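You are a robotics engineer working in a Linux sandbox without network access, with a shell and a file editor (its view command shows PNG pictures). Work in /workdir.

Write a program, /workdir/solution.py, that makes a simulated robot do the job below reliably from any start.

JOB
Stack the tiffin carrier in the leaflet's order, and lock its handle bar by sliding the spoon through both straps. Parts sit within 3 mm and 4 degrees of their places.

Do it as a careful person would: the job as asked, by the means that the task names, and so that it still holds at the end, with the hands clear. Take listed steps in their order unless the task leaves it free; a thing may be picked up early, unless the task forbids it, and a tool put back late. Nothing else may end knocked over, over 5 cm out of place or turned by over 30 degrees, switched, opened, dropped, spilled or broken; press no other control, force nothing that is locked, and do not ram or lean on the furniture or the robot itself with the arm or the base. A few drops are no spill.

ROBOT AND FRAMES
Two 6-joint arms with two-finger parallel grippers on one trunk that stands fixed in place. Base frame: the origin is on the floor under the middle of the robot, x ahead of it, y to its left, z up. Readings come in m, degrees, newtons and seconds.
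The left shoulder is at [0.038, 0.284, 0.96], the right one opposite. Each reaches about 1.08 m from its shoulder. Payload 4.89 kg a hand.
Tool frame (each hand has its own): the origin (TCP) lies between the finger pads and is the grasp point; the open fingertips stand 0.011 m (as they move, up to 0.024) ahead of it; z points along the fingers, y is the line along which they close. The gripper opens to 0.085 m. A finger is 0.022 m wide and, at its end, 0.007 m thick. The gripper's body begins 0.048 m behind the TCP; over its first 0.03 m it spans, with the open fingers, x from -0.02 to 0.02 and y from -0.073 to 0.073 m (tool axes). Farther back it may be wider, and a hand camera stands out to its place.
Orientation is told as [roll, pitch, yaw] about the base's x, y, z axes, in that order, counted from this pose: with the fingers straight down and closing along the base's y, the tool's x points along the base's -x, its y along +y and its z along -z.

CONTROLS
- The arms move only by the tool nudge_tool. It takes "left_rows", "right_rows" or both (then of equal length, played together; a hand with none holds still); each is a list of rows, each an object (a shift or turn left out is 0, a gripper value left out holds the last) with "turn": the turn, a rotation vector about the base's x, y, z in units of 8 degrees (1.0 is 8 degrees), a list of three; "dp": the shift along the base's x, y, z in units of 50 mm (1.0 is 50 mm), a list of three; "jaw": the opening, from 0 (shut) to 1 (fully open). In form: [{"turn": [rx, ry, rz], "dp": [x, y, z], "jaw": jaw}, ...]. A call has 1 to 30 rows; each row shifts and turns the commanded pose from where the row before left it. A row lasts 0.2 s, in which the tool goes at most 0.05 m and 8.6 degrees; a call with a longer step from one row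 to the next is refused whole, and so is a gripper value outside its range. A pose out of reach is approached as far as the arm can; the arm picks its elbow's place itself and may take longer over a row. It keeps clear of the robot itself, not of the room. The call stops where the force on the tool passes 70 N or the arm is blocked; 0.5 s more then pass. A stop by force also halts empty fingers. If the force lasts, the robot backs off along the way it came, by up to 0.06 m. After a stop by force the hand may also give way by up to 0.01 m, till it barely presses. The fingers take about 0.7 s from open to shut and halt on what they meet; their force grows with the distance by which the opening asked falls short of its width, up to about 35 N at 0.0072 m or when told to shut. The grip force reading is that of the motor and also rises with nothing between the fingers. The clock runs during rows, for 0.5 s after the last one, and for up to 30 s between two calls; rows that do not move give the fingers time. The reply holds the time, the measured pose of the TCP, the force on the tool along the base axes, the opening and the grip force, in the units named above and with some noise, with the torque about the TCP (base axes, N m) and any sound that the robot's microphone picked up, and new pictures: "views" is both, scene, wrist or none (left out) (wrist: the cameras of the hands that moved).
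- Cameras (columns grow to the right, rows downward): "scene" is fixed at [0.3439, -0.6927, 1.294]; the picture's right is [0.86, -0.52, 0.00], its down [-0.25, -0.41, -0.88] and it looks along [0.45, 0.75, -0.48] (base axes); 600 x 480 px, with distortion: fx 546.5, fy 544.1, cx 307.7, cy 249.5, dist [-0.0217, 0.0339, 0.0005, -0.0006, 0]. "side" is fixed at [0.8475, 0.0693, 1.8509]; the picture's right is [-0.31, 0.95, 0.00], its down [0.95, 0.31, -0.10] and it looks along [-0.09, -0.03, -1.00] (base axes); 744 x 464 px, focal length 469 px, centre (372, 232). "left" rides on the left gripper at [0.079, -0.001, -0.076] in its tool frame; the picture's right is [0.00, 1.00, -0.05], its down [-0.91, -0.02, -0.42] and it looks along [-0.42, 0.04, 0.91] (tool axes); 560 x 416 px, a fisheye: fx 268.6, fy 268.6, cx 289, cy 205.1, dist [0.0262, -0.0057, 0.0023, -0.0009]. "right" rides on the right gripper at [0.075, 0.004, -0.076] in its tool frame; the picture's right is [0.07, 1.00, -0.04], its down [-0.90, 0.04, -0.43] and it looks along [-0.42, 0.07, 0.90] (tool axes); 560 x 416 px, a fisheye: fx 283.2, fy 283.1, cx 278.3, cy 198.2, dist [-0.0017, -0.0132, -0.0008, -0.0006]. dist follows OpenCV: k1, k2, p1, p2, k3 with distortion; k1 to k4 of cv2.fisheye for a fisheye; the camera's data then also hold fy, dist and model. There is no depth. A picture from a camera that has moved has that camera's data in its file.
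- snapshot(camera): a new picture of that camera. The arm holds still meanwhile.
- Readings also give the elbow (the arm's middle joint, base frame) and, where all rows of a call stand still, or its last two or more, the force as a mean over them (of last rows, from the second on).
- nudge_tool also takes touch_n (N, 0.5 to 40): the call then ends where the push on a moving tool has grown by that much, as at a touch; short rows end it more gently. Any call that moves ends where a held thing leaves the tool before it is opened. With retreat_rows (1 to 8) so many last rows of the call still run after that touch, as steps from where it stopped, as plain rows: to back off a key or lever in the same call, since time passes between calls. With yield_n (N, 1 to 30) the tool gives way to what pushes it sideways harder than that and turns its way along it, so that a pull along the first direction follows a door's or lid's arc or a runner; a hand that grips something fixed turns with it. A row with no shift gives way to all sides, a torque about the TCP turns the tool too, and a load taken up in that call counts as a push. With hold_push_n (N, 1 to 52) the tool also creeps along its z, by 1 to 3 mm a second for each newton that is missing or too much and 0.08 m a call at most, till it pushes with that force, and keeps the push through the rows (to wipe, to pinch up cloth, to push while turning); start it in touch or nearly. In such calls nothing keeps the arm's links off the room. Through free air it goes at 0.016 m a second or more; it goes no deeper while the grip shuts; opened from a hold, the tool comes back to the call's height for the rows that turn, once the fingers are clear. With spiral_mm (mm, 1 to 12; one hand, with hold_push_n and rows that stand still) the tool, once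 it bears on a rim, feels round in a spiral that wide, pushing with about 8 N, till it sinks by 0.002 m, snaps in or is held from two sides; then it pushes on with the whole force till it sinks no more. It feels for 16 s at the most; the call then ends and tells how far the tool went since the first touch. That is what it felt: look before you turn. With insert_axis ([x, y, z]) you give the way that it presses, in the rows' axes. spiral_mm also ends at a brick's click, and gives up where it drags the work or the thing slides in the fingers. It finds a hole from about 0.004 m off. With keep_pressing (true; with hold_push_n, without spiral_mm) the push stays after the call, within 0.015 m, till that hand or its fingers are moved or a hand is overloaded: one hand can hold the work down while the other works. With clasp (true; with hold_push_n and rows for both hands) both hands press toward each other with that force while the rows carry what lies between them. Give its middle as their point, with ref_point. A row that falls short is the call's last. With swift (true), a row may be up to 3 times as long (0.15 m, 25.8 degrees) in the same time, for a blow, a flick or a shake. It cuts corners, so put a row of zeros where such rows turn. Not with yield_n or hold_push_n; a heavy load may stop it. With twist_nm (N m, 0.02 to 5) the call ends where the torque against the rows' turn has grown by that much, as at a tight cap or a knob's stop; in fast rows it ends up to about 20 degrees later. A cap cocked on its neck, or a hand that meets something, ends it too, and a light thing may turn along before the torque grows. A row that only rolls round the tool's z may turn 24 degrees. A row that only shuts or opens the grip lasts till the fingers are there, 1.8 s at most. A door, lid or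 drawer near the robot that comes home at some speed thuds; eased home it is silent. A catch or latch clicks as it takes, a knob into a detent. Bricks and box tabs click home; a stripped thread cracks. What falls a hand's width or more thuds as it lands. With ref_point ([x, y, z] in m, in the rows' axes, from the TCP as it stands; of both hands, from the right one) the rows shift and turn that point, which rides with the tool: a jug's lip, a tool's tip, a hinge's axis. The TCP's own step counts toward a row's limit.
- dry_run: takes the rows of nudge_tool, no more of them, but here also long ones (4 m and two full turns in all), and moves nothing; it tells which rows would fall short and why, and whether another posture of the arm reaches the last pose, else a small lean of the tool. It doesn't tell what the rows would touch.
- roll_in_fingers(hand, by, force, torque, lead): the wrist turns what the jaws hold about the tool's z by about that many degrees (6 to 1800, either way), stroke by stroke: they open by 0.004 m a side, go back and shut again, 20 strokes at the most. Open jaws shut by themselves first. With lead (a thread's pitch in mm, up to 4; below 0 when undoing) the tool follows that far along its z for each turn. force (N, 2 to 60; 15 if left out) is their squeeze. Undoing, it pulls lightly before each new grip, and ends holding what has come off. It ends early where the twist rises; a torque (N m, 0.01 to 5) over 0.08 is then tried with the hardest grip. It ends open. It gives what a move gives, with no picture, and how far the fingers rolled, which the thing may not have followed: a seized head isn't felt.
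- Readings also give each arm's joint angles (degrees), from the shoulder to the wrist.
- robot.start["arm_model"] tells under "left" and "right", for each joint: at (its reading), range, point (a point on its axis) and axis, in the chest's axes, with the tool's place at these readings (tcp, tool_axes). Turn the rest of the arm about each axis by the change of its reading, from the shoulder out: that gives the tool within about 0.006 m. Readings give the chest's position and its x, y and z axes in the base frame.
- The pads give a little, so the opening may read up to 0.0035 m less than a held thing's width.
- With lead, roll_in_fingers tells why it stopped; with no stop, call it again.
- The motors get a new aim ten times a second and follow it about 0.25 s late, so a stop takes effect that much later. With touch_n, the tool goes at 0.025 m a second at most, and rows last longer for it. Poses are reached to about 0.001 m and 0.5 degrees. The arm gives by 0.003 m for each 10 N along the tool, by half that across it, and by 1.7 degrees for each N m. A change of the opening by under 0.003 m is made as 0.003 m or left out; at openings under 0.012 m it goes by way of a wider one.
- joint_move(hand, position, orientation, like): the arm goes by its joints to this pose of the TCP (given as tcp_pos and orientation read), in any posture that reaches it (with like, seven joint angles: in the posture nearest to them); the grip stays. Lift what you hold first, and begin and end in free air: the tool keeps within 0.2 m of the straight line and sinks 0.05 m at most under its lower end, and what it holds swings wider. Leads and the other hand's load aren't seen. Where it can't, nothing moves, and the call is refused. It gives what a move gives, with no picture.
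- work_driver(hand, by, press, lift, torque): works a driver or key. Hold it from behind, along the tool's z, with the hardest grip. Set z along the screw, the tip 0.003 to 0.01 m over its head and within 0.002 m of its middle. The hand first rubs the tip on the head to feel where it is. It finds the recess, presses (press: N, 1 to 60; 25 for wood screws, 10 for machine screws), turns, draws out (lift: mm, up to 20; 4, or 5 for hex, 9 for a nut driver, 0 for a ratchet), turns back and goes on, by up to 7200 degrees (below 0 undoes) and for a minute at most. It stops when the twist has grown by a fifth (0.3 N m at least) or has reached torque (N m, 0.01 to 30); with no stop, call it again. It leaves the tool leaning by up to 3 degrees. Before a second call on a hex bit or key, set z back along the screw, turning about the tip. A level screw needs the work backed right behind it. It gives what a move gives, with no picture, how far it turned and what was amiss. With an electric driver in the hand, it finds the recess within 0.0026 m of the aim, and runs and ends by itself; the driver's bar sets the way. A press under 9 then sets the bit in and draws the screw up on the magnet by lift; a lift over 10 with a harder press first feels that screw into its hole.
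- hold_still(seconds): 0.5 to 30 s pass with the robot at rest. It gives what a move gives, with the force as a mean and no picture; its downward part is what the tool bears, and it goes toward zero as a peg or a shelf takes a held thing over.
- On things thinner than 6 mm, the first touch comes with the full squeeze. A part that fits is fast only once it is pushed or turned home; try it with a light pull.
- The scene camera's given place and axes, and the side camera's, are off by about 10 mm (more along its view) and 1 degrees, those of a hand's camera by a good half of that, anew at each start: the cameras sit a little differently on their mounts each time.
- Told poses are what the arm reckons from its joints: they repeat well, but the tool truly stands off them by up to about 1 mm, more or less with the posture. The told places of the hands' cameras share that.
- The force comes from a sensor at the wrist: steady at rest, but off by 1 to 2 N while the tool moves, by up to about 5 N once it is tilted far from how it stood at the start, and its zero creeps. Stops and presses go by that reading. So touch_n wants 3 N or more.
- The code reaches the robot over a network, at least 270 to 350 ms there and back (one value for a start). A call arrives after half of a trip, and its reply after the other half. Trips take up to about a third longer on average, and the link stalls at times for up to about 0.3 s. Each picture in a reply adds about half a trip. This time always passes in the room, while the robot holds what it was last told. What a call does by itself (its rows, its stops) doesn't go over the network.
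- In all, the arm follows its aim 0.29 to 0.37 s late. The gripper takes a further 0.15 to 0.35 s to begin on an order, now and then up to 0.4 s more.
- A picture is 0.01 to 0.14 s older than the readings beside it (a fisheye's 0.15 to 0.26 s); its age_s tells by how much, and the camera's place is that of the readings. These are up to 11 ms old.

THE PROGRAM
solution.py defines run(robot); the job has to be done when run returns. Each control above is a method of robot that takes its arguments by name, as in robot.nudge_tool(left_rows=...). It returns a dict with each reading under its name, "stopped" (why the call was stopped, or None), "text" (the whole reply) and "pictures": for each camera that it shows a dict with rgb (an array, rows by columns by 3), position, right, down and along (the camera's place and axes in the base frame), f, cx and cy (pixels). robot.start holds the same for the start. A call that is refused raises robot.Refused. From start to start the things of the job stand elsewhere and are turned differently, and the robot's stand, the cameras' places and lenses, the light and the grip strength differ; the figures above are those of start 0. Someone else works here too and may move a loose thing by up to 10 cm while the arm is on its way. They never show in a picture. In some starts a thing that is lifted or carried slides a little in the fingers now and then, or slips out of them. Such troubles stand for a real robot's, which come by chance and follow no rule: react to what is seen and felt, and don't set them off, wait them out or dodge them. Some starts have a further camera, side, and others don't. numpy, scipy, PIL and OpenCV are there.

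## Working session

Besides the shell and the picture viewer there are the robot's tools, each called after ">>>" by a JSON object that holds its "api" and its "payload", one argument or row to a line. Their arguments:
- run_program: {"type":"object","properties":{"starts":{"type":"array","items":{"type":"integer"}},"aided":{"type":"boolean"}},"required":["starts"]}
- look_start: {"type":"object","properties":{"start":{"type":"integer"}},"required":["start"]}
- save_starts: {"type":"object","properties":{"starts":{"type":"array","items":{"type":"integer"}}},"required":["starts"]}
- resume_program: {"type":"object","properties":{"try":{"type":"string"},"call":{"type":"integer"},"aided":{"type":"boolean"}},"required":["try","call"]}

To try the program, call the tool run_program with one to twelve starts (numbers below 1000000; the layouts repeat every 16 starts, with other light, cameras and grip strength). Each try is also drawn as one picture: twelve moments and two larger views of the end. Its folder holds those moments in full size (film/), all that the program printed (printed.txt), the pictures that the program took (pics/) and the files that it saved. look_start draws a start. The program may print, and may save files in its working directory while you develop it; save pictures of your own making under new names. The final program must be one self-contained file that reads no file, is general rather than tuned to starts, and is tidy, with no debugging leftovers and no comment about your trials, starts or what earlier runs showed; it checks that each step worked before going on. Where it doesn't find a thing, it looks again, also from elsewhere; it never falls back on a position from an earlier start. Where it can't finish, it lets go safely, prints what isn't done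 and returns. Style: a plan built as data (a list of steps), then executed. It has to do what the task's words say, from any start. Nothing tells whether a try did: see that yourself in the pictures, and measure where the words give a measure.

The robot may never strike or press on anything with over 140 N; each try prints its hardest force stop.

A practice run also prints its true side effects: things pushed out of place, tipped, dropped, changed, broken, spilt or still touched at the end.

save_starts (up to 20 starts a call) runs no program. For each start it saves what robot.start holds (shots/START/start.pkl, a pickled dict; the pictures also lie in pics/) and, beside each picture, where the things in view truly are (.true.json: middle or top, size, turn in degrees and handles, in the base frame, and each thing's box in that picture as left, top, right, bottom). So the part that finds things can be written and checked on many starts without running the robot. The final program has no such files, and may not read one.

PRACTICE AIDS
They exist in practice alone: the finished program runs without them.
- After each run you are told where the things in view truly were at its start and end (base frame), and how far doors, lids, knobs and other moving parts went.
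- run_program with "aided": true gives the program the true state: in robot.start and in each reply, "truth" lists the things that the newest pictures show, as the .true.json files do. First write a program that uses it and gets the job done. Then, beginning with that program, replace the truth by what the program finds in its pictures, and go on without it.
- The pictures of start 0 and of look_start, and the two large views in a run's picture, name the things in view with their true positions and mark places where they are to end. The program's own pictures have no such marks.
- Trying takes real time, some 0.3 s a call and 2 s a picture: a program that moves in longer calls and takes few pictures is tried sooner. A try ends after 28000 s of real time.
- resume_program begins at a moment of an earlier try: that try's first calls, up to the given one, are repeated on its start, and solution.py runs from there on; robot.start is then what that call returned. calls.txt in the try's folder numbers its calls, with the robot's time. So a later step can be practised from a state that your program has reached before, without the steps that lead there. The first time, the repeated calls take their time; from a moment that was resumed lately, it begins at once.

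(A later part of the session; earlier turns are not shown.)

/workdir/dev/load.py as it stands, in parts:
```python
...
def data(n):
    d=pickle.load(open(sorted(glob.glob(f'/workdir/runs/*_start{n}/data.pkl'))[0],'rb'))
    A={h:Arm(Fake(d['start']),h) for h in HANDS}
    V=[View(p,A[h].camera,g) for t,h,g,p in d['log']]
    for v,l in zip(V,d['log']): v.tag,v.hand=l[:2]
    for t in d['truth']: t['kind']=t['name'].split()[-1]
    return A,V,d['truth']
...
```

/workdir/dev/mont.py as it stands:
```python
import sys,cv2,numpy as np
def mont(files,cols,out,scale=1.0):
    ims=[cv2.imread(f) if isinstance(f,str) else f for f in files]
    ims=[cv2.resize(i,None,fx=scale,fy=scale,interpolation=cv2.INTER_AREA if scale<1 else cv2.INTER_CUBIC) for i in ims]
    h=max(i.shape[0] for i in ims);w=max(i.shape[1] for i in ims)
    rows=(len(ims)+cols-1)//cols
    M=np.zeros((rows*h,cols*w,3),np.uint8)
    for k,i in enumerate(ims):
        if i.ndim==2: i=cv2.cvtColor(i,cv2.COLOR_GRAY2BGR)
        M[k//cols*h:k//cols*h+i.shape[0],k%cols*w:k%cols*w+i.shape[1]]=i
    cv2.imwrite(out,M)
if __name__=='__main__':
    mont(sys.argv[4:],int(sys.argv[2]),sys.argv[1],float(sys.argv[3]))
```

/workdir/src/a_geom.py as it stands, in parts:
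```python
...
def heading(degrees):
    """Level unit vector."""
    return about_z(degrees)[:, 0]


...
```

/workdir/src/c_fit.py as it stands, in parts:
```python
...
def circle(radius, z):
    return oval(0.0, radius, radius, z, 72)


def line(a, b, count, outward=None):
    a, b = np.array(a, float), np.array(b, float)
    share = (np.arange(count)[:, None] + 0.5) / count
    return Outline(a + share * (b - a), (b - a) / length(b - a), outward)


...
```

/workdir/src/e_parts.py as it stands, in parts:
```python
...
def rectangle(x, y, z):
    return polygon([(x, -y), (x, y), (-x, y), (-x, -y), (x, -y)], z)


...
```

```bash
cd /workdir && cat dev/load.py dev/collect.py dev/t8.py dev/t14.py dev/show.py; ls runs/010_start34 runs/010_start34/pics | head -60
```

```text
import pickle,glob,sys
sys.path.insert(0,'/workdir/dev')
from mont import mont
for f in sorted(glob.glob('/workdir/src/*.py')): exec(compile(open(f).read(),f,'exec'))
def start_cams(s):
    d=pickle.load(open(f'/workdir/shots/{s}/start.pkl','rb'))
    return {h:Camera(d['pictures'][h],Pose(d[h+'_tcp_pos'],Rotation.from_euler('xyz',d[h+'_orientation'],degrees=True).as_matrix()@FINGERS_DOWN)) for h in HANDS}
def draw(view,curves,box=None,zoom=3,pad=12,flip=True):
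    uvs=[view.project(np.asarray(c)) if np.asarray(c).shape[-1]==3 else np.asarray(c) for c in curves]
    if box is None:
        a=np.vstack(uvs); box=[max(0,int(a[:,0].min())-pad),max(0,int(a[:,1].min())-pad),min(560,int(a[:,0].max())+pad),min(416,int(a[:,1].max())+pad)]
    im=view.rgb[box[1]:box[3],box[0]:box[2],::-1].astype(np.uint8)
    if zoom>20: zoom=zoom/max(im.shape[:2])
    im=cv2.resize(im,None,fx=zoom,fy=zoom,interpolation=cv2.INTER_CUBIC)
    cols=[(0,255,0),(255,0,255),(255,255,0),(0,0,255),(0,255,255),(255,0,0)]
    for k,uv in enumerate(uvs):
        for q in uv: cv2.circle(im,(int(round(((q[0]-box[0]+.5)*zoom-.5)*8)),int(round(((q[1]-box[1]+.5)*zoom-.5)*8))),7,cols[k%6],-1,cv2.LINE_AA,3)
    return np.ascontiguousarray(im[::-1,::-1]) if flip else im
np.set_printoptions(precision=3,suppress=True,linewidth=170)
class Fake:
    def __init__(s,start): s.start=start
    def snapshot(s,camera): return s.start
def data(n):
    d=pickle.load(open(sorted(glob.glob(f'/workdir/runs/*_start{n}/data.pkl'))[0],'rb'))
    A={h:Arm(Fake(d['start']),h) for h in HANDS}
    V=[View(p,A[h].camera,g) for t,h,g,p in d['log']]
    for v,l in zip(V,d['log']): v.tag,v.hand=l[:2]
    for t in d['truth']: t['kind']=t['name'].split()[-1]
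    return A,V,d['truth']
def calibrated(n):
    A,V,T=data(n)
    S=Scene([A[h].camera for h in HANDS])
    parts=S.calibrate_roughly(V[:12]); S.calibrate(V[:12],parts)
    return A,V,T,S

import pickle
def run(robot):
    A={h:Arm(robot,h) for h in HANDS}; log=[]; T=[]
    def snap(a,tag):
        r=robot.snapshot(camera=a.hand); log.append((tag,a.hand,a.gap,r['pictures'][a.hand]))
        for t in r['truth']:
            if not any(length(np.subtract(q['centre'],t['centre']))<0.003 and q['name']==t['name'] for q in T): t['at']=len(log)-1; T.append(t)
    def go(a,p,**k):
        s=a.move(p,**k)
        if s: print('STOP',a.hand,p.p,s[:100])
    def spare(a,p): return a.body(p.p[None],p.R[None],gripper_balls(0.085))[2][0]
    park={h:Pose([0.48,0.36*a.side,1.08],tool_axes(0)) for h,a in A.items()}
    for h,a in A.items(): go(a,park[h])
    for h,a in A.items():
        for x,y,z,yaw,lean in [(0.60,0.36,1.14,0,0),(0.78,0.52,1.12,-80,0),(0.74,0.30,1.12,0,-22),(0.77,0.18,1.12,-80,0),(0.76,0.14,1.12,70,0),(0.70,0.12,1.10,0,30)]:
            R=tool_axes(yaw*a.side,lean); go(a,Pose(np.array([x,y*a.side,z])-R@a.camera.mount.p,R)); snap(a,'survey')
        go(a,park[h])
    done=set()
    for h,a in A.items():
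        for t in sorted(T[:],key=lambda t:-abs(t['centre'][1])):
            kind=t['name'].split()[-1]; c=np.array([*t['centre'][:2],t['foot_top_z'][1]])
            if c[1]*a.side<0 or kind in('rest','leaflet') or (h,kind) in done: continue
            done.add((h,kind))
            yaws={'spoon':[t['yaw']+180+50,t['yaw']+180-50],'frame':[-50,50]}.get(kind,[-30*a.side])
            near=min(length(flat(c-q['centre'])) for q in T if 'frame' in q['name'])
            for yaw in yaws:
                R=tool_axes(yaw,0); p=Pose(c+UP*0.08-heading(yaw)*0.03,R)
                if near<0.17 and kind!='frame': p=p.at_height(1.0)
                while min(spare(a,p),spare(a,p.at_height(1.01))+0.008)<0: p=p.shifted(-heading(bearing(p.p-a.base))*0.01)
                if kind!='frame' and min(length(flat(p.p-q['centre'])) for q in T if 'frame' in q['name'])<0.17: p=p.at_height(1.0)
                go(a,p.at_height(max(1.01,p.p[2]))); go(a,p); snap(a,kind); go(a,p.at_height(max(1.01,p.p[2])))
        go(a,park[h])
    pickle.dump(dict(log=log,truth=T,start={k:v for k,v in robot.start.items()}),open('data.pkl','wb'))
    print(len(log),len(T),[(t['centre'],t['yaw'],t['size'],t['tilt']) for t in T if 'leaf' in t['name']])
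from load import *
import time
out={}
for n in eval(sys.argv[1]):
    A,V,T=data(n); t0=time.time()
    S=Scene([A[h].camera for h in HANDS])
    parts=S.calibrate_roughly(V[:12]); z0,s0=S.table,S.scale; t1=time.time()
    f=S.calibrate(V[:12],parts)
    fr=[t for t in T if t['kind']=='frame'][0]
    Zt=np.mean([t['centre'][2]-t['size'][2]/2 for t in T if t['kind'] in('tier','plate','lid','frame','bar')]+[fr['foot_top_z'][0]]*3)
    err=np.array([min((p.pose.p[:2]-t['centre'][:2] for t in T),key=length) for p in parts])*1000
    m1=[c.mount for c in S.cameras]; z1,s1=S.table,S.scale
    print(n,len(parts),'Z %.1f %.1f'%((z0-Zt)*1000,(S.table-Zt)*1000),'sc %.3f %.3f'%(s0/(fr['size'][2]/.1953),S.scale/(fr['size'][2]/.1953)),'xy',err.mean(0).round(1),err.std(0).round(1),'sup %.2f'%f.support,'off',(f.x[16:19]*2000).round(1),'sw',np.round([c.swell for c in S.cameras],2).ravel(),'t %.1f %.1f'%(t1-t0,time.time()-t1))
    f=S.calibrate(V,parts)
    print('      all: Z %.1f sc %.3f'%((S.table-Zt)*1000,S.scale/(fr['size'][2]/.1953)),'dm',[(a.change_to(c.mount)*[1e3,1e3,1e3,57,57,57]).round(1).tolist() for a,c in zip(m1,S.cameras)],'off',(f.x[16:19]*2000).round(1),(f.error[:3]*1000).round(2))
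from load import *
import time,collections
st=collections.defaultdict(list)
for n in eval(sys.argv[1]):
    A,V,T,S=calibrated(n); V=V[:12]; t0=time.time()
    def near(p): return min([t for t in T if t['kind']!='rest'],key=lambda t:length(flat(p.pose.p-t['centre'])))
    c0=S.candidates
    def cand(sh,v):
        r=c0(sh,v)
        for s,p in r:
            t=near(p); st[sh.name,t['kind'] if length(flat(p.pose.p-t['centre']))<0.008 else 'none'].append(s)
        return r
    S.candidates=cand
    miss=S.take_stock(V); bad=[p.label for p in S.parts if near(p)['kind'] not in p.label or length(flat(p.pose.p-near(p)['centre']))>0.004]; t1=time.time()
    t=[t for t in T if t['kind']=='leaflet'][0]
    try:
        L=Leaflet(V,S.table); o=L.order(V,S)
        print(n,miss,bad,'%.2f %.3f %.1f'%(L.support,L.scale/t['size'][0]*.421,L.pose.yaw-t['yaw']),np.round(L.margin,2),[near(p)['name'][:5] for p in o],'%.1f %.1f'%(t1-t0,time.time()-t1))
    except Trouble as e: print(n,miss,bad,e)
for k,v in sorted(st.items()): print(k,len(v),np.sort(v)[:3].round(2),np.sort(v)[-3:].round(2))
import pickle,numpy as np,sys
sys.path.insert(0,'/workdir/dev')
from mont import mont
L=pickle.load(open(sys.argv[1]+'/data.pkl','rb'))['log']
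ids=eval(sys.argv[2]); 
mont([np.ascontiguousarray(L[i][3]['rgb'][::-1,::-1,::-1]) for i in ids],int(sys.argv[3]),'/workdir/dev/m1.png',float(sys.argv[4]))
runs/010_start34:
calls.txt
data.pkl
film
film.png
pics
printed.txt
solution.py

runs/010_start34/pics:
000_left.json
000_left.png
000_right.json
000_right.png
000_scene.json
000_scene.png
000_side.json
000_side.png
001_left.json
001_left.png
002_right.json
002_right.png
007_left.json
007_left.png
010_left.json
010_left.png
012_left.json
012_left.png
015_left.json
015_left.png
018_left.json
018_left.png
020_left.json
020_left.png
024_right.json
024_right.png
027_right.json
027_right.png
029_right.json
029_right.png
032_right.json
032_right.png
035_right.json
035_right.png
037_right.json
037_right.png
042_left.json
042_left.png
048_left.json
048_left.png
053_left.json
053_left.png
058_left.json
058_left.png
063_left.json
063_left.png
070_right.json
070_right.png
075_right.json
075_right.png
```

```bash
cd /workdir && cat dev/xlib.py; cat dev/t3.py; ls runs/007_start0 runs/008_start0; ls -la *.py; cat runs/007_start0/*.py 2>/dev/null | head -300
```

```text
import numpy as np, cv2, pickle, time, os
from scipy.spatial.transform import Rotation as Rot
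R0=np.diag([-1.,1.,-1.])
def rpy(r=0,p=0,y=0): return Rot.from_euler('xyz',[r,p,y],degrees=True).as_matrix()@R0
class X:
    def __init__(s,robot):
        s.r=robot; s.last=robot.start; s.log=[]; s.cmd={h:s.pose(h) for h in ('left','right')}
    def pose(s,h): return np.array(s.last[h+'_tcp_pos']), rpy(*s.last[h+'_orientation'])
    def rows(s,h,p,R=None,jaw=None,step=0.045,ang=8.0):
        p0,Ra=s.cmd[h]
        d=np.array(p)-p0
        w=np.zeros(3) if R is None else Rot.from_matrix(R@Ra.T).as_rotvec(degrees=True)
        n=int(max(1,np.ceil(np.linalg.norm(d)/step),np.ceil(np.linalg.norm(w)/ang)))
        row={'dp':list(map(float,d/n/0.05)),'turn':list(map(float,w/n/8))}
        if jaw is not None: row['jaw']=float(jaw)
        return [dict(row) for _ in range(n)]
    def go(s,h,p,R=None,jaw=None,step=0.045,ang=8.0,**kw):
        rows=s.rows(h,p,R,jaw,step,ang)
        for i in range(0,len(rows),30):
            s.last=s.r.nudge_tool(**{h+'_rows':rows[i:i+30]},**kw)
            if s.last['stopped']: break
        pm,Rm=s.pose(h); p=np.array(p,float); p0,Ra=s.cmd[h]; R=Ra if R is None else R
        if s.last['stopped'] and 'commanded pose now lies' in s.last['stopped']:
            d=(p-p0)/np.linalg.norm(p-p0); s.cmd[h]=(p0+d*((pm-p0)@d),R)
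        elif np.linalg.norm(pm-p)>0.003: s.cmd[h]=(pm,Rm); print('SHORT',s.last['text'][-300:])
        else: s.cmd[h]=(p,R)
        s.say(h,'go %s'%np.round(p,4))
        return s.last
    def say(s,h,t):
        l=s.last
        print(t,'->t',l['time'],l[h+'_tcp_pos'],l[h+'_orientation'],'F',l[h+'_wrist_force'],'T',l[h+'_wrist_torque'],'gap',l[h+'_finger_gap'],l[h+'_gripper_force'],(l['stopped'] or '')[:90],[q for q in l['text'].split('\n') if 'sound' in q or 'heard' in q])
    def jaw(s,h,j):
        s.last=s.r.nudge_tool(**{h+'_rows':[{'jaw':float(j)}]}); s.say(h,'jaw %.2f'%j); return s.last
    def snap(s,h,tag=''):
        r=s.r.snapshot(camera=h); s.log.append((tag,h,r)); return r
    def save(s,name='log.pkl'): pickle.dump(s.log,open(name,'wb'))
    def look(s,h,target,dist,az,el,tag=''):
        "camera at dist from target, looking toward azimuth az, el degrees below the horizon"
        R=rpy(0,-(90-el-25-8),az)
        a=np.array([np.cos(np.radians(az))*np.cos(np.radians(el)),np.sin(np.radians(az))*np.cos(np.radians(el)),-np.sin(np.radians(el))])
        c=np.array(target)-a*dist
        p=c-R@np.array([0.078,0,-0.076])
        s.go(h,p,R); return s.snap(h,tag)
def things(r):
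    T={}
    for t in r['truth']: T.setdefault(t['name'],[]).append(t)
    return T
from load import *
np.set_printoptions(precision=2,suppress=True,linewidth=150)
cams=start_cams(0); cal=pickle.load(open('/workdir/dev/cal0.pkl','rb'))
for h in HANDS: cams[h].mount=cams[h].told_mount.nudged(cal[h])
Z=0.7445
def V(run,i,g=0.085):
    t,h,r=LOG[run][i]; return View(r['pictures'][h],cams[h],g)
LOG={k:pickle.load(open(f'/workdir/runs/00{k}_start0/log.pkl','rb')) for k in (2,3,5,7)}
def poly(ps,d=0.001,close=True):
    ps=np.array(ps,float); n=len(ps)
    return joined([line(ps[i],ps[(i+1)%n],max(2,int(length(ps[i]-ps[(i+1)%n])/d))) for i in range(n if close else n-1)])
def ortho(v,pose,xs,ys,res=0.0001,grid=0.005):
    X,Y=np.meshgrid(np.arange(*xs,res),np.arange(ys[1],ys[0],-res))
    im=cv2.remap(v.rgb,v.project(pose(np.dstack([X,Y,0*X]))).astype(np.float32),None,cv2.INTER_CUBIC)
    im=np.clip((im-im.min())*255/(im.max()-im.min()),0,255).astype(np.uint8)[:,:,::-1].copy()
    for gx in np.arange(np.ceil(xs[0]/grid),xs[1]/grid)*grid:
        cv2.putText(im,'%d'%round(gx*1000),(int((gx-xs[0])/res)-8,10),0,0.33,(255,0,255))
        for gy in np.arange(np.ceil(ys[0]/grid),ys[1]/grid)*grid:
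            cv2.drawMarker(im,(int((gx-xs[0])/res),int((ys[1]-gy)/res)),(0,255,0),cv2.MARKER_CROSS,4)
            cv2.putText(im,'%d'%round(gy*1000),(0,int((ys[1]-gy)/res)+3),0,0.33,(255,0,255))
    return im
if __name__=='__main__':
    print([(i,l[0]) for i,l in enumerate(LOG[2])])
    F=Pose([0.7467,0.0743,Z],about_z(179.3))
    YZ=np.array([[0,0,1],[1,0,0],[0,1,0]])
    XZ=np.array([[1,0,0],[0,0,-1],[0,1,0]])
    ims=[ortho(V(2,4),F*Pose([0.050,0,0],YZ),(-.02,.02),(.165,.205))]
    F7=Pose([0.7600,0.0115,Z],about_z(89))
    ims.append(ortho(V(7,2),F7*Pose([0.050,0,0],YZ),(-.02,.02),(.165,.205)))
    ims.append(ortho(V(7,64),F7*Pose([0.050,0,0],YZ),(-.02,.02),(.165,.205)))
    a=np.hstack(ims)
    b=ortho(V(7,65),F7*Pose([0,0.009,0],XZ),(-.075,.075),(.15,.215),res=0.000125)
    B=Pose([0.725,0.3545,Z],about_z(93))
    c=ortho(V(2,8),B*Pose([0,0,0.0025]),(-.075,.075),(-.02,.02),res=0.000125)
    S=Pose([0.857,-0.336,0.769],about_z(-153))
    d=ortho(V(2,13),S,(-.1,.1),(-.02,.02),res=0.2/1200)
    cv2.imwrite('/workdir/dev/m1.png',np.vstack([q[:,:1200] for q in (a,b,c,d)]))
runs/007_start0:
calls.txt
film
film.png
log.pkl
pics
printed.txt
solution.py

runs/008_start0:
calls.txt
film
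film.png
log.pkl
pics
printed.txt
solution.py
-rw-r--r-- 1 agent agent 23872 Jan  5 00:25 solution.py
import numpy as np, cv2, pickle, time, os
from scipy.spatial.transform import Rotation as Rot
R0=np.diag([-1.,1.,-1.])
def rpy(r=0,p=0,y=0): return Rot.from_euler('xyz',[r,p,y],degrees=True).as_matrix()@R0
class X:
    def __init__(s,robot):
        s.r=robot; s.last=robot.start; s.log=[]; s.cmd={h:s.pose(h) for h in ('left','right')}
    def pose(s,h): return np.array(s.last[h+'_tcp_pos']), rpy(*s.last[h+'_orientation'])
    def rows(s,h,p,R=None,jaw=None,step=0.045,ang=8.0):
        p0,Ra=s.cmd[h]
        d=np.array(p)-p0
        w=np.zeros(3) if R is None else Rot.from_matrix(R@Ra.T).as_rotvec(degrees=True)
        n=int(max(1,np.ceil(np.linalg.norm(d)/step),np.ceil(np.linalg.norm(w)/ang)))
        row={'dp':list(map(float,d/n/0.05)),'turn':list(map(float,w/n/8))}
        if jaw is not None: row['jaw']=float(jaw)
        return [dict(row) for _ in range(n)]
    def go(s,h,p,R=None,jaw=None,step=0.045,ang=8.0,**kw):
        rows=s.rows(h,p,R,jaw,step,ang)
        for i in range(0,len(rows),30):
            s.last=s.r.nudge_tool(**{h+'_rows':rows[i:i+30]},**kw)
            if s.last['stopped']: break
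        pm,Rm=s.pose(h); p=np.array(p,float); p0,Ra=s.cmd[h]; R=Ra if R is None else R
        if s.last['stopped'] and 'commanded pose now lies' in s.last['stopped']:
            d=(p-p0)/np.linalg.norm(p-p0); s.cmd[h]=(p0+d*((pm-p0)@d),R)
        elif np.linalg.norm(pm-p)>0.003: s.cmd[h]=(pm,Rm); print('SHORT',s.last['text'][-300:])
        else: s.cmd[h]=(p,R)
        s.say(h,'go %s'%np.round(p,4))
        return s.last
    def say(s,h,t):
        l=s.last
        print(t,'->t',l['time'],l[h+'_tcp_pos'],l[h+'_orientation'],'F',l[h+'_wrist_force'],'T',l[h+'_wrist_torque'],'gap',l[h+'_finger_gap'],l[h+'_gripper_force'],(l['stopped'] or '')[:90],[q for q in l['text'].split('\n') if 'sound' in q or 'heard' in q])
    def jaw(s,h,j):
        s.last=s.r.nudge_tool(**{h+'_rows':[{'jaw':float(j)}]}); s.say(h,'jaw %.2f'%j); return s.last
    def snap(s,h,tag=''):
        r=s.r.snapshot(camera=h); s.log.append((tag,h,r)); return r
    def save(s,name='log.pkl'): pickle.dump(s.log,open(name,'wb'))
    def look(s,h,target,dist,az,el,tag=''):
        "camera at dist from target, looking toward azimuth az, el degrees below the horizon"
        R=rpy(0,-(90-el-25-8),az)
        a=np.array([np.cos(np.radians(az))*np.cos(np.radians(el)),np.sin(np.radians(az))*np.cos(np.radians(el)),-np.sin(np.radians(el))])
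        c=np.array(target)-a*dist
        p=c-R@np.array([0.078,0,-0.076])
        s.go(h,p,R); return s.snap(h,tag)
def things(r):
    T={}
    for t in r['truth']: T.setdefault(t['name'],[]).append(t)
    return T
def run(robot):
    x=X(robot); Z=0.7443
    home={'left':[0.55,0.3,1.02],'right':[0.55,-0.3,1.02]}
    def tr(h,tag,name,near):
        T=things(x.snap(h,tag)).get(name,[])
        if not T: return None
        t=min(T,key=lambda t:np.linalg.norm(np.array(t['centre'])-near)); print(tag,t); return t
    h='left'
    x.go('right',home['right'],rpy())
    R=rpy(0,0,-91)
    x.go(h,[0.700,0.075,0.99],R,jaw=0.3)
    x.go(h,[0.700,0.075,0.935],R,step=0.01); x.jaw(h,0)
    x.go(h,[0.700,0.075,0.945],R,step=0.01)
    R=rpy(0,0,-1)
    x.go(h,[0.76,-0.038,0.945],R,step=0.02); x.go(h,[0.76,-0.038,0.93],R,step=0.002,touch_n=4)
    x.jaw(h,0.3); x.go(h,[0.76,-0.038,1.0],R)
    x.go(h,[0.76,0.01,1.0],R,jaw=1); f=tr(h,'frame','tiffin carrier frame',[0,0,0]); F=np.array(f['centre'][:2])
    x.go(h,[0.6,0.01,1.0],rpy())
    x.look(h,[F[0],F[1],0.76],0.19,0,35,'base')
    x.go(h,[0.6,0.01,1.0],rpy())
    x.go(h,[0.76,0.2,1.0],rpy(0,0,-90))
    x.look(h,[F[0],F[1]+0.048,0.925],0.13,-90,5,'strap')
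    x.go(h,home[h],rpy())
    top=Z+0.003
    for h,name,c,H,dep,sink in [('left','tomato rice tier',(0.641,0.178),0.044,0.013,0),('left','divider plate',(0.877,0.23),0.0105,0.0075,0.009),('right','lemon rice tier',(0.741,-0.207),0.044,0.013,0.008),('left','divider plate',(0.844,0.38),0.0105,0.0075,0.009),('right','green beans tier',(0.673,-0.095),0.044,0.013,0.008),('left','divider plate',(0.887,0.057),0.0105,0.0075,0.009),('left','curd rice tier',(0.628,0.368),0.044,0.013,0.008)]:
        if H<0.02:
            R=rpy(0,0,-45); c=np.array(c)
            x.go(h,[0.75,0.25,1.0],R,jaw=0.7)
            x.go(h,[*(c-[0.06,-0.06]),0.98],R); x.go(h,[*c,0.82],R); tr(h,'pre',name,[*c,Z])
            x.go(h,[*c,0.775],R,step=0.02); x.go(h,[*c,0.765],R,step=0.001,touch_n=3)
            z=x.pose(h)[0][2]; x.go(h,[*c,z-0.001],R,jaw=0.8); x.jaw(h,0.8); tr(h,'grip',name,[*c,Z])
            x.go(h,[*c,0.83],R,step=0.01); x.go(h,[0.8,0.2,0.83],R,step=0.03); x.go(h,[0.7,0.2,0.95],R,step=0.03)
            x.go(h,[F[0]-0.1,F[1]+0.05,0.98],R,step=0.03)
            x.go(h,[*F,0.98],R,step=0.03); t=tr(h,'over',name,[*F,1]); off=x.pose(h)[0][:2]-t['centre'][:2]
            x.go(h,[*(F+off),0.97],R); x.go(h,[*(F+off),0.94],R,step=0.002,touch_n=3); tr(h,'in',name,[*F,1])
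            x.go(h,[*(F+off),top+0.03],R,step=0.01); tr(h,'low',name,[*F,top])
            x.go(h,[*(F+off),top+0.005],R,step=0.001,touch_n=3); tr(h,'down',name,[*F,top])
            z=x.pose(h)[0][2]; x.go(h,[*(F+off),z+0.002],R,jaw=0.7); x.jaw(h,0.7)
            x.go(h,[*(F+off),z+0.05],R,step=0.01); t=tr(h,'placed',name,[*F,top]); top=t['foot_top_z'][1]
            x.go(h,[*(F+off),1.0],R,step=0.02); f=tr(h,'frame','tiffin carrier frame',[0,0,0]); F=np.array(f['centre'][:2])
            x.go(h,home[h],rpy(),jaw=1)
            continue
        sg=1 if h=='left' else -1
        Rp=rpy(0,0,-90*sg); r=0.0438 if H>0.02 else 0.043
        az=180 if c[0]!=0.887 else 120
        R=rpy(0,0,-90*sg+az-180); u=np.array([np.cos(np.radians(az)),np.sin(np.radians(az))]); g=np.array(c)+r*u
        x.go(h,[*g,1.0],R,jaw=0.3)
        x.go(h,[*g,Z+H+0.05],R); tr(h,'pre',name,[*c,Z])
        zg=Z+H-dep+0.0243
        x.go(h,[*g,zg],R,step=0.01); x.jaw(h,0)
        zc=max(top,Z+0.05)+0.012+zg-Z
        if az!=180:
            x.go(h,[*g,zc],R,step=0.02); x.go(h,[0.8,0.25,zc],Rp,step=0.03)
        else: x.go(h,[*g,zc],R,step=0.02)
        x.go(h,[F[0]-0.16,F[1]+sg*0.15,zc],Rp,step=0.03)
        x.go(h,[F[0]-0.16,F[1]-sg*0.06,zc],Rp,step=0.03); tr(h,'lookpose',name,[F[0]-0.1,F[1],zc])
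        x.go(h,[F[0]-0.16,F[1],zc],Rp,step=0.03)
        x.go(h,[F[0]-0.10,F[1],zc],Rp,step=0.03); t=tr(h,'preins',name,[F[0]-0.05,F[1],zc])
        off=x.pose(h)[0][:2]-t['centre'][:2]
        x.go(h,[*(F+off),zc],Rp,step=0.005,touch_n=4); tr(h,'over',name,[*F,zc])
        x.go(h,[*(F+off),top-sink+zg-Z-0.004],Rp,step=0.002,touch_n=4); tr(h,'down',name,[*F,zc])
        x.jaw(h,0.25)
        x.go(h,[*(F+off),x.pose(h)[0][2]+0.03],Rp,step=0.01); t=tr(h,'placed',name,[*F,zc]); top=t['foot_top_z'][1]
        x.go(h,[F[0]-0.14,F[1],x.pose(h)[0][2]+0.03],Rp)
        x.go(h,[F[0]-0.14,F[1],1.0],Rp,jaw=1)
        x.go(h,[F[0],F[1],0.98],rpy()); f=tr(h,'frame','tiffin carrier frame',[0,0,0]); F=np.array(f['centre'][:2])
        x.go(h,home[h],rpy())
    h='right'; c=(0.913,-0.072); R=rpy(0,0,90); R=Rot.from_euler('y',-0,degrees=True).as_matrix()@R
    x.go(h,[0.85,-0.15,0.95],R,jaw=0.6); x.go(h,[*c,0.82],R); tr(h,'pre','tiffin carrier lid',[*c,Z])
    zg=Z+0.024-0.010+0.024
    x.go(h,[*c,zg],R,step=0.01); x.jaw(h,0); x.go(h,[*c,0.81],R,step=0.02); x.go(h,[0.82,-0.15,1.0],R,step=0.03)
    x.go(h,[*F,1.0],R,step=0.03); t=tr(h,'over','tiffin carrier lid',[*F,1]); off=x.pose(h)[0][:2]-t['centre'][:2]
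    x.go(h,[*(F+off),0.99],R); x.go(h,[*(F+off),top+zg-Z-0.012],R,step=0.002,touch_n=4); tr(h,'down','tiffin carrier lid',[*F,1])
    x.jaw(h,0.6); x.go(h,[*F,1.0],R); tr(h,'placed','tiffin carrier lid',[*F,1]); x.go(h,home[h],rpy(),jaw=1)
    h='left'; c=(0.726,0.354); R=rpy(0,0,-87)
    x.go(h,[*c,0.84],R,jaw=0.55); tr(h,'pre','handle bar',[*c,Z])
    zg=Z+0.0345-0.012+0.0243
    x.go(h,[*c,zg],R,step=0.01); x.jaw(h,0); x.go(h,[*c,1.0],R,step=0.03)
    R=rpy(0,0,(f['yaw']%180)-180)
    x.go(h,[*F,1.0],R,step=0.03); t=tr(h,'over','handle bar',[*F,1]); off=x.pose(h)[0][:2]-t['centre'][:2]
    x.go(h,[*(F+off),0.992],R); x.snap(h,'barover'); x.go(h,[*(F+off),0.95],R,step=0.001,touch_n=4); tr(h,'down','handle bar',[*F,1])
    x.jaw(h,0.6); x.go(h,[*F,1.02],R); tr(h,'placed','handle bar',[*F,1]); x.go(h,[F[0],F[1]+0.15,1.02],R,jaw=1)
    x.look(h,[F[0],F[1]+0.048,0.93],0.13,-90,5,'strap')
    x.go(h,[0.6,0.15,1.02],rpy())
    x.look(h,[F[0],F[1],0.92],0.17,0,5,'side')
    x.go(h,home[h],rpy())
    print(x.snap('scene')['truth'])
    x.save()
```

View /workdir/start0/pics/000_scene.png

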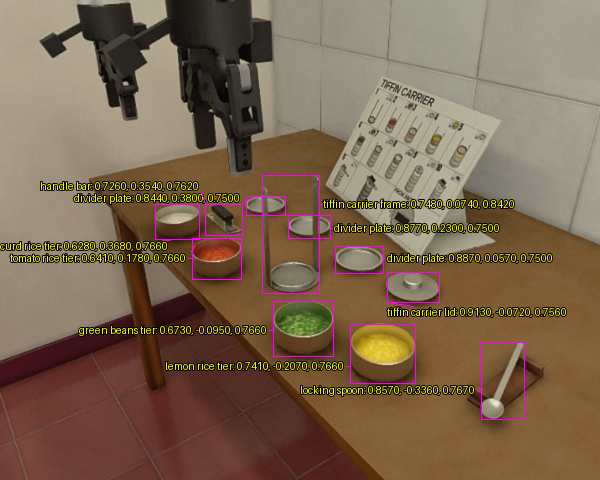

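```bash
cd /workdir && sed -n '/^def run/,$p' runs/008_start0/solution.py; cut -c1-260 runs/008_start0/printed.txt | head -60
```

```text
def run(robot):
    x=X(robot); Z=0.7443
    def tr(h,tag,name):
        T=things(x.snap(h,tag)); t=T.get(name,[None])[0]; print(tag,t,[(q['centre'],q['yaw'],q['tilt']) for q in T.get('tiffin carrier frame',[])]); return t
    F=np.array([0.761,0.011]); h='right'
    x.go('left',[0.6,0.1,1.02],rpy())
    x.look('left',[F[0],F[1]-0.03,0.92],0.19,-10,15,'side')
    c=np.array([0.857,-0.336]); u=np.array([np.cos(np.radians(-153)),np.sin(np.radians(-153))])
    R=rpy(0,0,-153); g=c+0.038*u
    x.go(h,[0.7,-0.35,0.95],rpy(0,0,-80))
    x.go(h,[*g,0.85],R); tr(h,'pre','locking spoon')
    x.go(h,[*g,0.80],R,jaw=0.25)
    x.go(h,[*g,Z+0.022-0.002+0.0246],R,step=0.001,touch_n=3); tr(h,'low','locking spoon')
    x.go(h,[*g,x.pose(h)[0][2]+0.0005],R)
    x.jaw(h,0); tr(h,'grip','locking spoon')
    x.go(h,[*g,0.85],R,step=0.01)
    R=rpy(0,0,-91); a=np.array([np.cos(np.radians(89)),np.sin(np.radians(89))])
    x.go(h,[*(F-a*0.22),0.95],R,step=0.02); t=tr(h,'near','locking spoon'); tr('left','near','locking spoon')
    off=x.pose(h)[0]-np.array([*t['centre'][:2],t['foot_top_z'][1]-0.002])
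    for s in (0.153,0.128,0.09,0.045,0.027):
        x.go(h,np.array([*(F-a*s),Z+0.1830])+off,R,step=0.003,touch_n=3); tr(h,'in%.3f'%s,'locking spoon'); x.snap('left','in%.3f'%s)
    x.jaw(h,0.25); tr('left','rel','locking spoon')
    p=x.pose(h)[0]; x.go(h,p+[0,0,0.04],R,step=0.01); t=tr(h,'up','locking spoon')
    s=(F-t['centre'][:2])@a
    x.go(h,[*(F-a*(s+0.0875+0.011+0.008)),p[2]+0.04],R,jaw=0); x.go(h,[*(F-a*(s+0.0875+0.011+0.008)),p[2]-0.010],R,step=0.01)
    tr(h,'behind','locking spoon')
    x.go(h,[*(F-a*(0.015+0.0875+0.011)),p[2]-0.010],R,step=0.002,touch_n=3); tr(h,'pushed','locking spoon'); x.snap('left','pushed')
    x.go(h,[*(F-a*0.13),p[2]-0.010],R); x.go(h,[*(F-a*0.13),1.0],R); x.go(h,[*(F-a*0.08),1.0],R,jaw=1); tr(h,'end','locking spoon')
    x.save()
go [0.6  0.1  1.02] ->t 442.9 [0.6004, 0.0997, 1.0194] [0.1, 0.2, 0.1] F [-0.4, 0.5, 0.4] T [-0.1, -0.05, -0.01] gap 0.0851 0.1  []
go [ 0.6874 -0.006   0.9649] ->t 445.1 [0.6884, -0.0064, 0.9644] [0.2, -41.6, -10.0] F [-1.0, -1.0, 1.9] T [0.11, 0.08, 0.12] gap 0.0851 0.1  []
go [ 0.7  -0.35  0.95] ->t 448.6 [0.6996, -0.3498, 0.9499] [-0.1, 0.3, -80.1] F [-0.4, -0.1, 0.2] T [-0.02, -0.03, -0.01] gap 0.0851 0.2  []
go [ 0.8231 -0.3533  0.85  ] ->t 451.7 [0.8234, -0.3528, 0.8503] [-0.2, 0.1, -153.0] F [0.2, -0.5, 0.1] T [0.06, 0.04, -0.01] gap 0.0851 0.1  []
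pre {'name': 'locking spoon', 'centre': [0.857, -0.336, 0.767], 'size': [0.175, 0.028, 0.007], 'yaw': -153.0, 'tilt': 0, 'foot_top_z': [0.763, 0.77]} [([0.761, 0.011, 0.842], -91.0, 0)]
go [ 0.8231 -0.3533  0.8   ] ->t 454.3 [0.8235, -0.3529, 0.7997] [-0.3, 0.1, -152.9] F [0.6, -0.1, 0.5] T [0.01, 0.1, -0.01] gap 0.0211 0.1  []
go [ 0.8231 -0.3533  0.7889] ->t 457.9 [0.8235, -0.3527, 0.7901] [-0.3, 0.1, -152.9] F [0.1, -0.2, 0.8] T [-0.01, 0.01, 0.01] gap 0.0211 0.2 stopped in row 12 (right hand): the force on the tool changed by as much as was asked; the []
low {'name': 'locking spoon', 'centre': [0.857, -0.336, 0.766], 'size': [0.175, 0.028, 0.007], 'yaw': -153.0, 'tilt': 0, 'foot_top_z': [0.763, 0.77]} [([0.761, 0.011, 0.842], -91.0, 0)]
go [ 0.8231 -0.3533  0.7906] ->t 459.5 [0.8235, -0.3527, 0.7901] [-0.3, 0.1, -152.9] F [-0.2, 0.1, 0.7] T [-0.04, 0.0, 0.01] gap 0.0211 0.0  []
jaw 0.00 ->t 461.3 [0.8234, -0.3527, 0.7904] [-0.3, 0.1, -152.9] F [-0.1, -0.1, 2.2] T [-0.02, 0.05, 0.0] gap 0.0083 34.9  []
grip {'name': 'locking spoon', 'centre': [0.857, -0.337, 0.767], 'size': [0.175, 0.028, 0.007], 'yaw': -153.0, 'tilt': 0, 'foot_top_z': [0.763, 0.77]} [([0.761, 0.011, 0.842], -91.0, 0)]
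go [ 0.8231 -0.3533  0.85  ] ->t 464.0 [0.823, -0.3525, 0.8499] [-0.3, 0.1, -152.9] F [0.6, -0.3, -0.6] T [0.04, 0.14, -0.02] gap 0.0083 35.1  []
go [ 0.7572 -0.209   0.95  ] ->t 467.0 [0.757, -0.2084, 0.9501] [-0.1, 0.1, -91.0] F [0.2, -0.3, -0.6] T [0.03, 0.06, -0.01] gap 0.0083 35.5  []
near {'name': 'locking spoon', 'centre': [0.758, -0.172, 0.926], 'size': [0.175, 0.028, 0.007], 'yaw': -91.0, 'tilt': 0, 'foot_top_z': [0.923, 0.93]} [([0.761, 0.011, 0.842], -91.0, 0)]
near {'name': 'locking spoon', 'centre': [0.758, -0.172, 0.926], 'size': [0.175, 0.028, 0.007], 'yaw': -91.0, 'tilt': 0, 'foot_top_z': [0.923, 0.93]} [([0.761, 0.011, 0.842], -91.0, 0)]
go [ 0.7573 -0.1784  0.9494] ->t 471.1 [0.7569, -0.1783, 0.9485] [-0.1, 0.1, -91.0] F [0.4, -0.6, -0.3] T [0.06, 0.08, 0.0] gap 0.0083 34.6  []
in0.153 {'name': 'locking spoon', 'centre': [0.759, -0.142, 0.925], 'size': [0.175, 0.028, 0.007], 'yaw': -91.0, 'tilt': 0, 'foot_top_z': [0.921, 0.928]} [([0.761, 0.011, 0.842], -91.0, 0)]
go [ 0.7578 -0.1534  0.9494] ->t 474.9 [0.7574, -0.1527, 0.9489] [-0.1, 0.0, -91.0] F [0.0, 0.0, -0.2] T [0.0, 0.0, -0.01] gap 0.0083 35.1  []
in0.128 {'name': 'locking spoon', 'centre': [0.759, -0.116, 0.925], 'size': [0.175, 0.028, 0.007], 'yaw': -91.0, 'tilt': 0, 'foot_top_z': [0.922, 0.929]} [([0.761, 0.011, 0.842], -91.0, 0)]
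go [ 0.7584 -0.1154  0.9494] ->t 479.4 [0.7587, -0.1155, 0.9489] [-0.1, 0.0, -91.0] F [0.4, -0.2, -0.6] T [-0.01, 0.08, 0.0] gap 0.0083 35.1  []
in0.090 {'name': 'locking spoon', 'centre': [0.76, -0.079, 0.925], 'size': [0.175, 0.028, 0.007], 'yaw': -91.0, 'tilt': 0, 'foot_top_z': [0.922, 0.929]} [([0.761, 0.011, 0.842], -91.0, 0)]
go [ 0.7592 -0.0704  0.9494] ->t 484.6 [0.7584, -0.0704, 0.9487] [-0.1, 0.0, -91.0] F [-0.1, -0.3, -0.3] T [0.0, 0.01, 0.01] gap 0.0083 34.6  []
in0.045 {'name': 'locking spoon', 'centre': [0.76, -0.034, 0.925], 'size': [0.175, 0.028, 0.007], 'yaw': -91.0, 'tilt': 0, 'foot_top_z': [0.922, 0.928]} [([0.761, 0.011, 0.842], -91.0, 0)]
go [ 0.7595 -0.0524  0.9494] ->t 488.0 [0.7584, -0.0521, 0.9487] [-0.1, 0.0, -91.0] F [0.3, -0.4, 0.2] T [0.03, 0.03, -0.02] gap 0.0083 34.7  []
in0.027 {'name': 'locking spoon', 'centre': [0.76, -0.015, 0.925], 'size': [0.175, 0.028, 0.007], 'yaw': -91.0, 'tilt': 0, 'foot_top_z': [0.922, 0.928]} [([0.761, 0.011, 0.842], -91.0, 0)]
jaw 0.25 ->t 490.8 [0.7586, -0.0523, 0.9488] [-0.1, 0.1, -91.0] F [0.6, -0.2, 0.5] T [0.01, 0.07, -0.01] gap 0.0215 0.1  []
rel {'name': 'locking spoon', 'centre': [0.76, -0.015, 0.924], 'size': [0.175, 0.028, 0.007], 'yaw': -91.0, 'tilt': 0, 'foot_top_z': [0.921, 0.928]} [([0.761, 0.011, 0.842], -91.0, 0)]
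go [ 0.7586 -0.0523  0.9888] ->t 493.1 [0.7577, -0.0526, 0.9887] [-0.1, 0.1, -91.0] F [0.5, 0.6, 0.2] T [-0.1, 0.11, -0.02] gap 0.0215 0.1  []
up {'name': 'locking spoon', 'centre': [0.76, -0.015, 0.924], 'size': [0.175, 0.028, 0.007], 'yaw': -91.0, 'tilt': 0, 'foot_top_z': [0.921, 0.928]} [([0.761, 0.011, 0.842], -91.0, 0)]
go [ 0.7587 -0.1215  0.9888] ->t 495.6 [0.7576, -0.1212, 0.9884] [-0.1, 0.1, -91.0] F [0.1, -0.3, 0.4] T [0.02, 0.03, -0.02] gap 0.0 27.8  []
go [ 0.7587 -0.1215  0.9388] ->t 497.8 [0.7572, -0.1212, 0.938] [-0.1, 0.0, -91.0] F [0.5, -0.2, 0.7] T [0.01, 0.07, 0.02] gap 0.0 28.7  []
behind {'name': 'locking spoon', 'centre': [0.76, -0.015, 0.924], 'size': [0.175, 0.028, 0.007], 'yaw': -91.0, 'tilt': 0, 'foot_top_z': [0.921, 0.928]} [([0.761, 0.011, 0.842], -91.0, 0)]
go [ 0.759  -0.1025  0.9388] ->t 501.3 [0.7572, -0.1024, 0.9388] [-0.1, 0.0, -91.0] F [0.5, -0.7, 0.0] T [0.09, 0.1, 0.02] gap 0.0 25.1  []
pushed {'name': 'locking spoon', 'centre': [0.76, -0.005, 0.924], 'size': [0.175, 0.028, 0.007], 'yaw': -91.0, 'tilt': 0, 'foot_top_z': [0.921, 0.928]} [([0.761, 0.011, 0.842], -91.0, 0)]
go [ 0.7587 -0.119   0.9388] ->t 503.6 [0.7569, -0.1191, 0.9386] [-0.1, 0.1, -91.0] F [0.4, 0.1, -0.4] T [-0.01, 0.09, -0.02] gap 0.0 28.5  []
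go [ 0.7587 -0.119   1.    ] ->t 505.0 [0.7574, -0.1192, 0.9995] [-0.1, 0.1, -91.0] F [0.4, -0.3, 0.7] T [0.0, 0.09, 0.01] gap 0.0 28.3  []
go [ 0.7596 -0.069   1.    ] ->t 507.1 [0.7582, -0.0688, 0.9999] [-0.1, -0.1, -91.0] F [0.3, -0.2, -0.1] T [0.02, 0.07, 0.0] gap 0.0851 0.0  []
end {'name': 'locking spoon', 'centre': [0.76, -0.005, 0.924], 'size': [0.175, 0.028, 0.007], 'yaw': -91.0, 'tilt': 0, 'foot_top_z': [0.921, 0.928]} [([0.761, 0.011, 0.842], -91.0, 0)]
```

```bash
cd /workdir && cat > dev/lay.py <<'EOF'
from load import *
ims=[]
for n in range(32,48):
    d=pickle.load(open(sorted(glob.glob(f'/workdir/runs/*_start{n}/data.pkl'))[0],'rb'))
    im=np.full((240,480,3),255,np.uint8)
    px=lambda p:(int(240-p[1]*380),int(230-(p[0]-0.55)*380))
    for x in (0.6,0.7,0.8,0.9,1.0): cv2.line(im,px((x,-1)),px((x,1)),(220,220,220))
    for y in np.arange(-0.6,0.61,0.1): cv2.line(im,px((0,y)),px((2,y)),(220,220,220) if abs(y)>0.01 else (150,150,150))
    for t in d['truth']:
        k=t['name'].split()[-1]; c=np.array(t['centre'][:2]); h=heading(t['yaw'])[:2]
        col={'tier':(0,0,255),'plate':(120,120,120),'lid':(255,0,0),'frame':(0,150,0)}.get(k)
        if col:
            cv2.circle(im,px(c),18,col,2); cv2.putText(im,t['name'][0] if k=='tier' else '',px(c+[-.01,.01]),0,0.4,(0,0,0))
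            if k=='frame': cv2.line(im,px(c-0.05*h),px(c+0.05*h),col,2)
        else:
            L=t['size'][0]/2; cv2.line(im,px(c-L*h),px(c+L*h),{'bar':(0,0,0),'spoon':(255,0,255),'rest':(0,120,200),'leaflet':(0,200,200)}[k],{'bar':11,'spoon':3,'rest':12,'leaflet':2}[k])
            if k=='spoon': cv2.circle(im,px(c+0.07*h),5,(255,0,255),-1)
    cv2.putText(im,str(n-32),(5,20),0,0.7,(0,0,0),2); cv2.rectangle(im,(0,0),(479,239),(0,0,0))
    ims.append(im)
cv2.imwrite('/workdir/dev/lay.png',np.vstack([np.hstack(ims[i:i+4]) for i in range(0,16,4)]))
print([ (t['name'],t['size']) for t in d['truth']])
EOF
cd dev && python lay.py
```

```text
[('tiffin carrier frame', [0.105, 0.105, 0.202]), ('tomato rice tier', [0.094, 0.094, 0.045]), ('divider plate', [0.096, 0.096, 0.011]), ('lemon rice tier', [0.094, 0.094, 0.045]), ('divider plate', [0.096, 0.096, 0.011]), ('green beans tier', [0.094, 0.094, 0.045]), ('divider plate', [0.096, 0.096, 0.011]), ('curd rice tier', [0.094, 0.094, 0.045]), ('tiffin carrier lid', [0.096, 0.096, 0.025]), ('handle bar', [0.124, 0.033, 0.035]), ('locking spoon', [0.182, 0.029, 0.007]), ('wooden spoon rest', [0.137, 0.046, 0.023]), ('tiffin carrier leaflet', [0.412, 0.189, 0.26])]
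```

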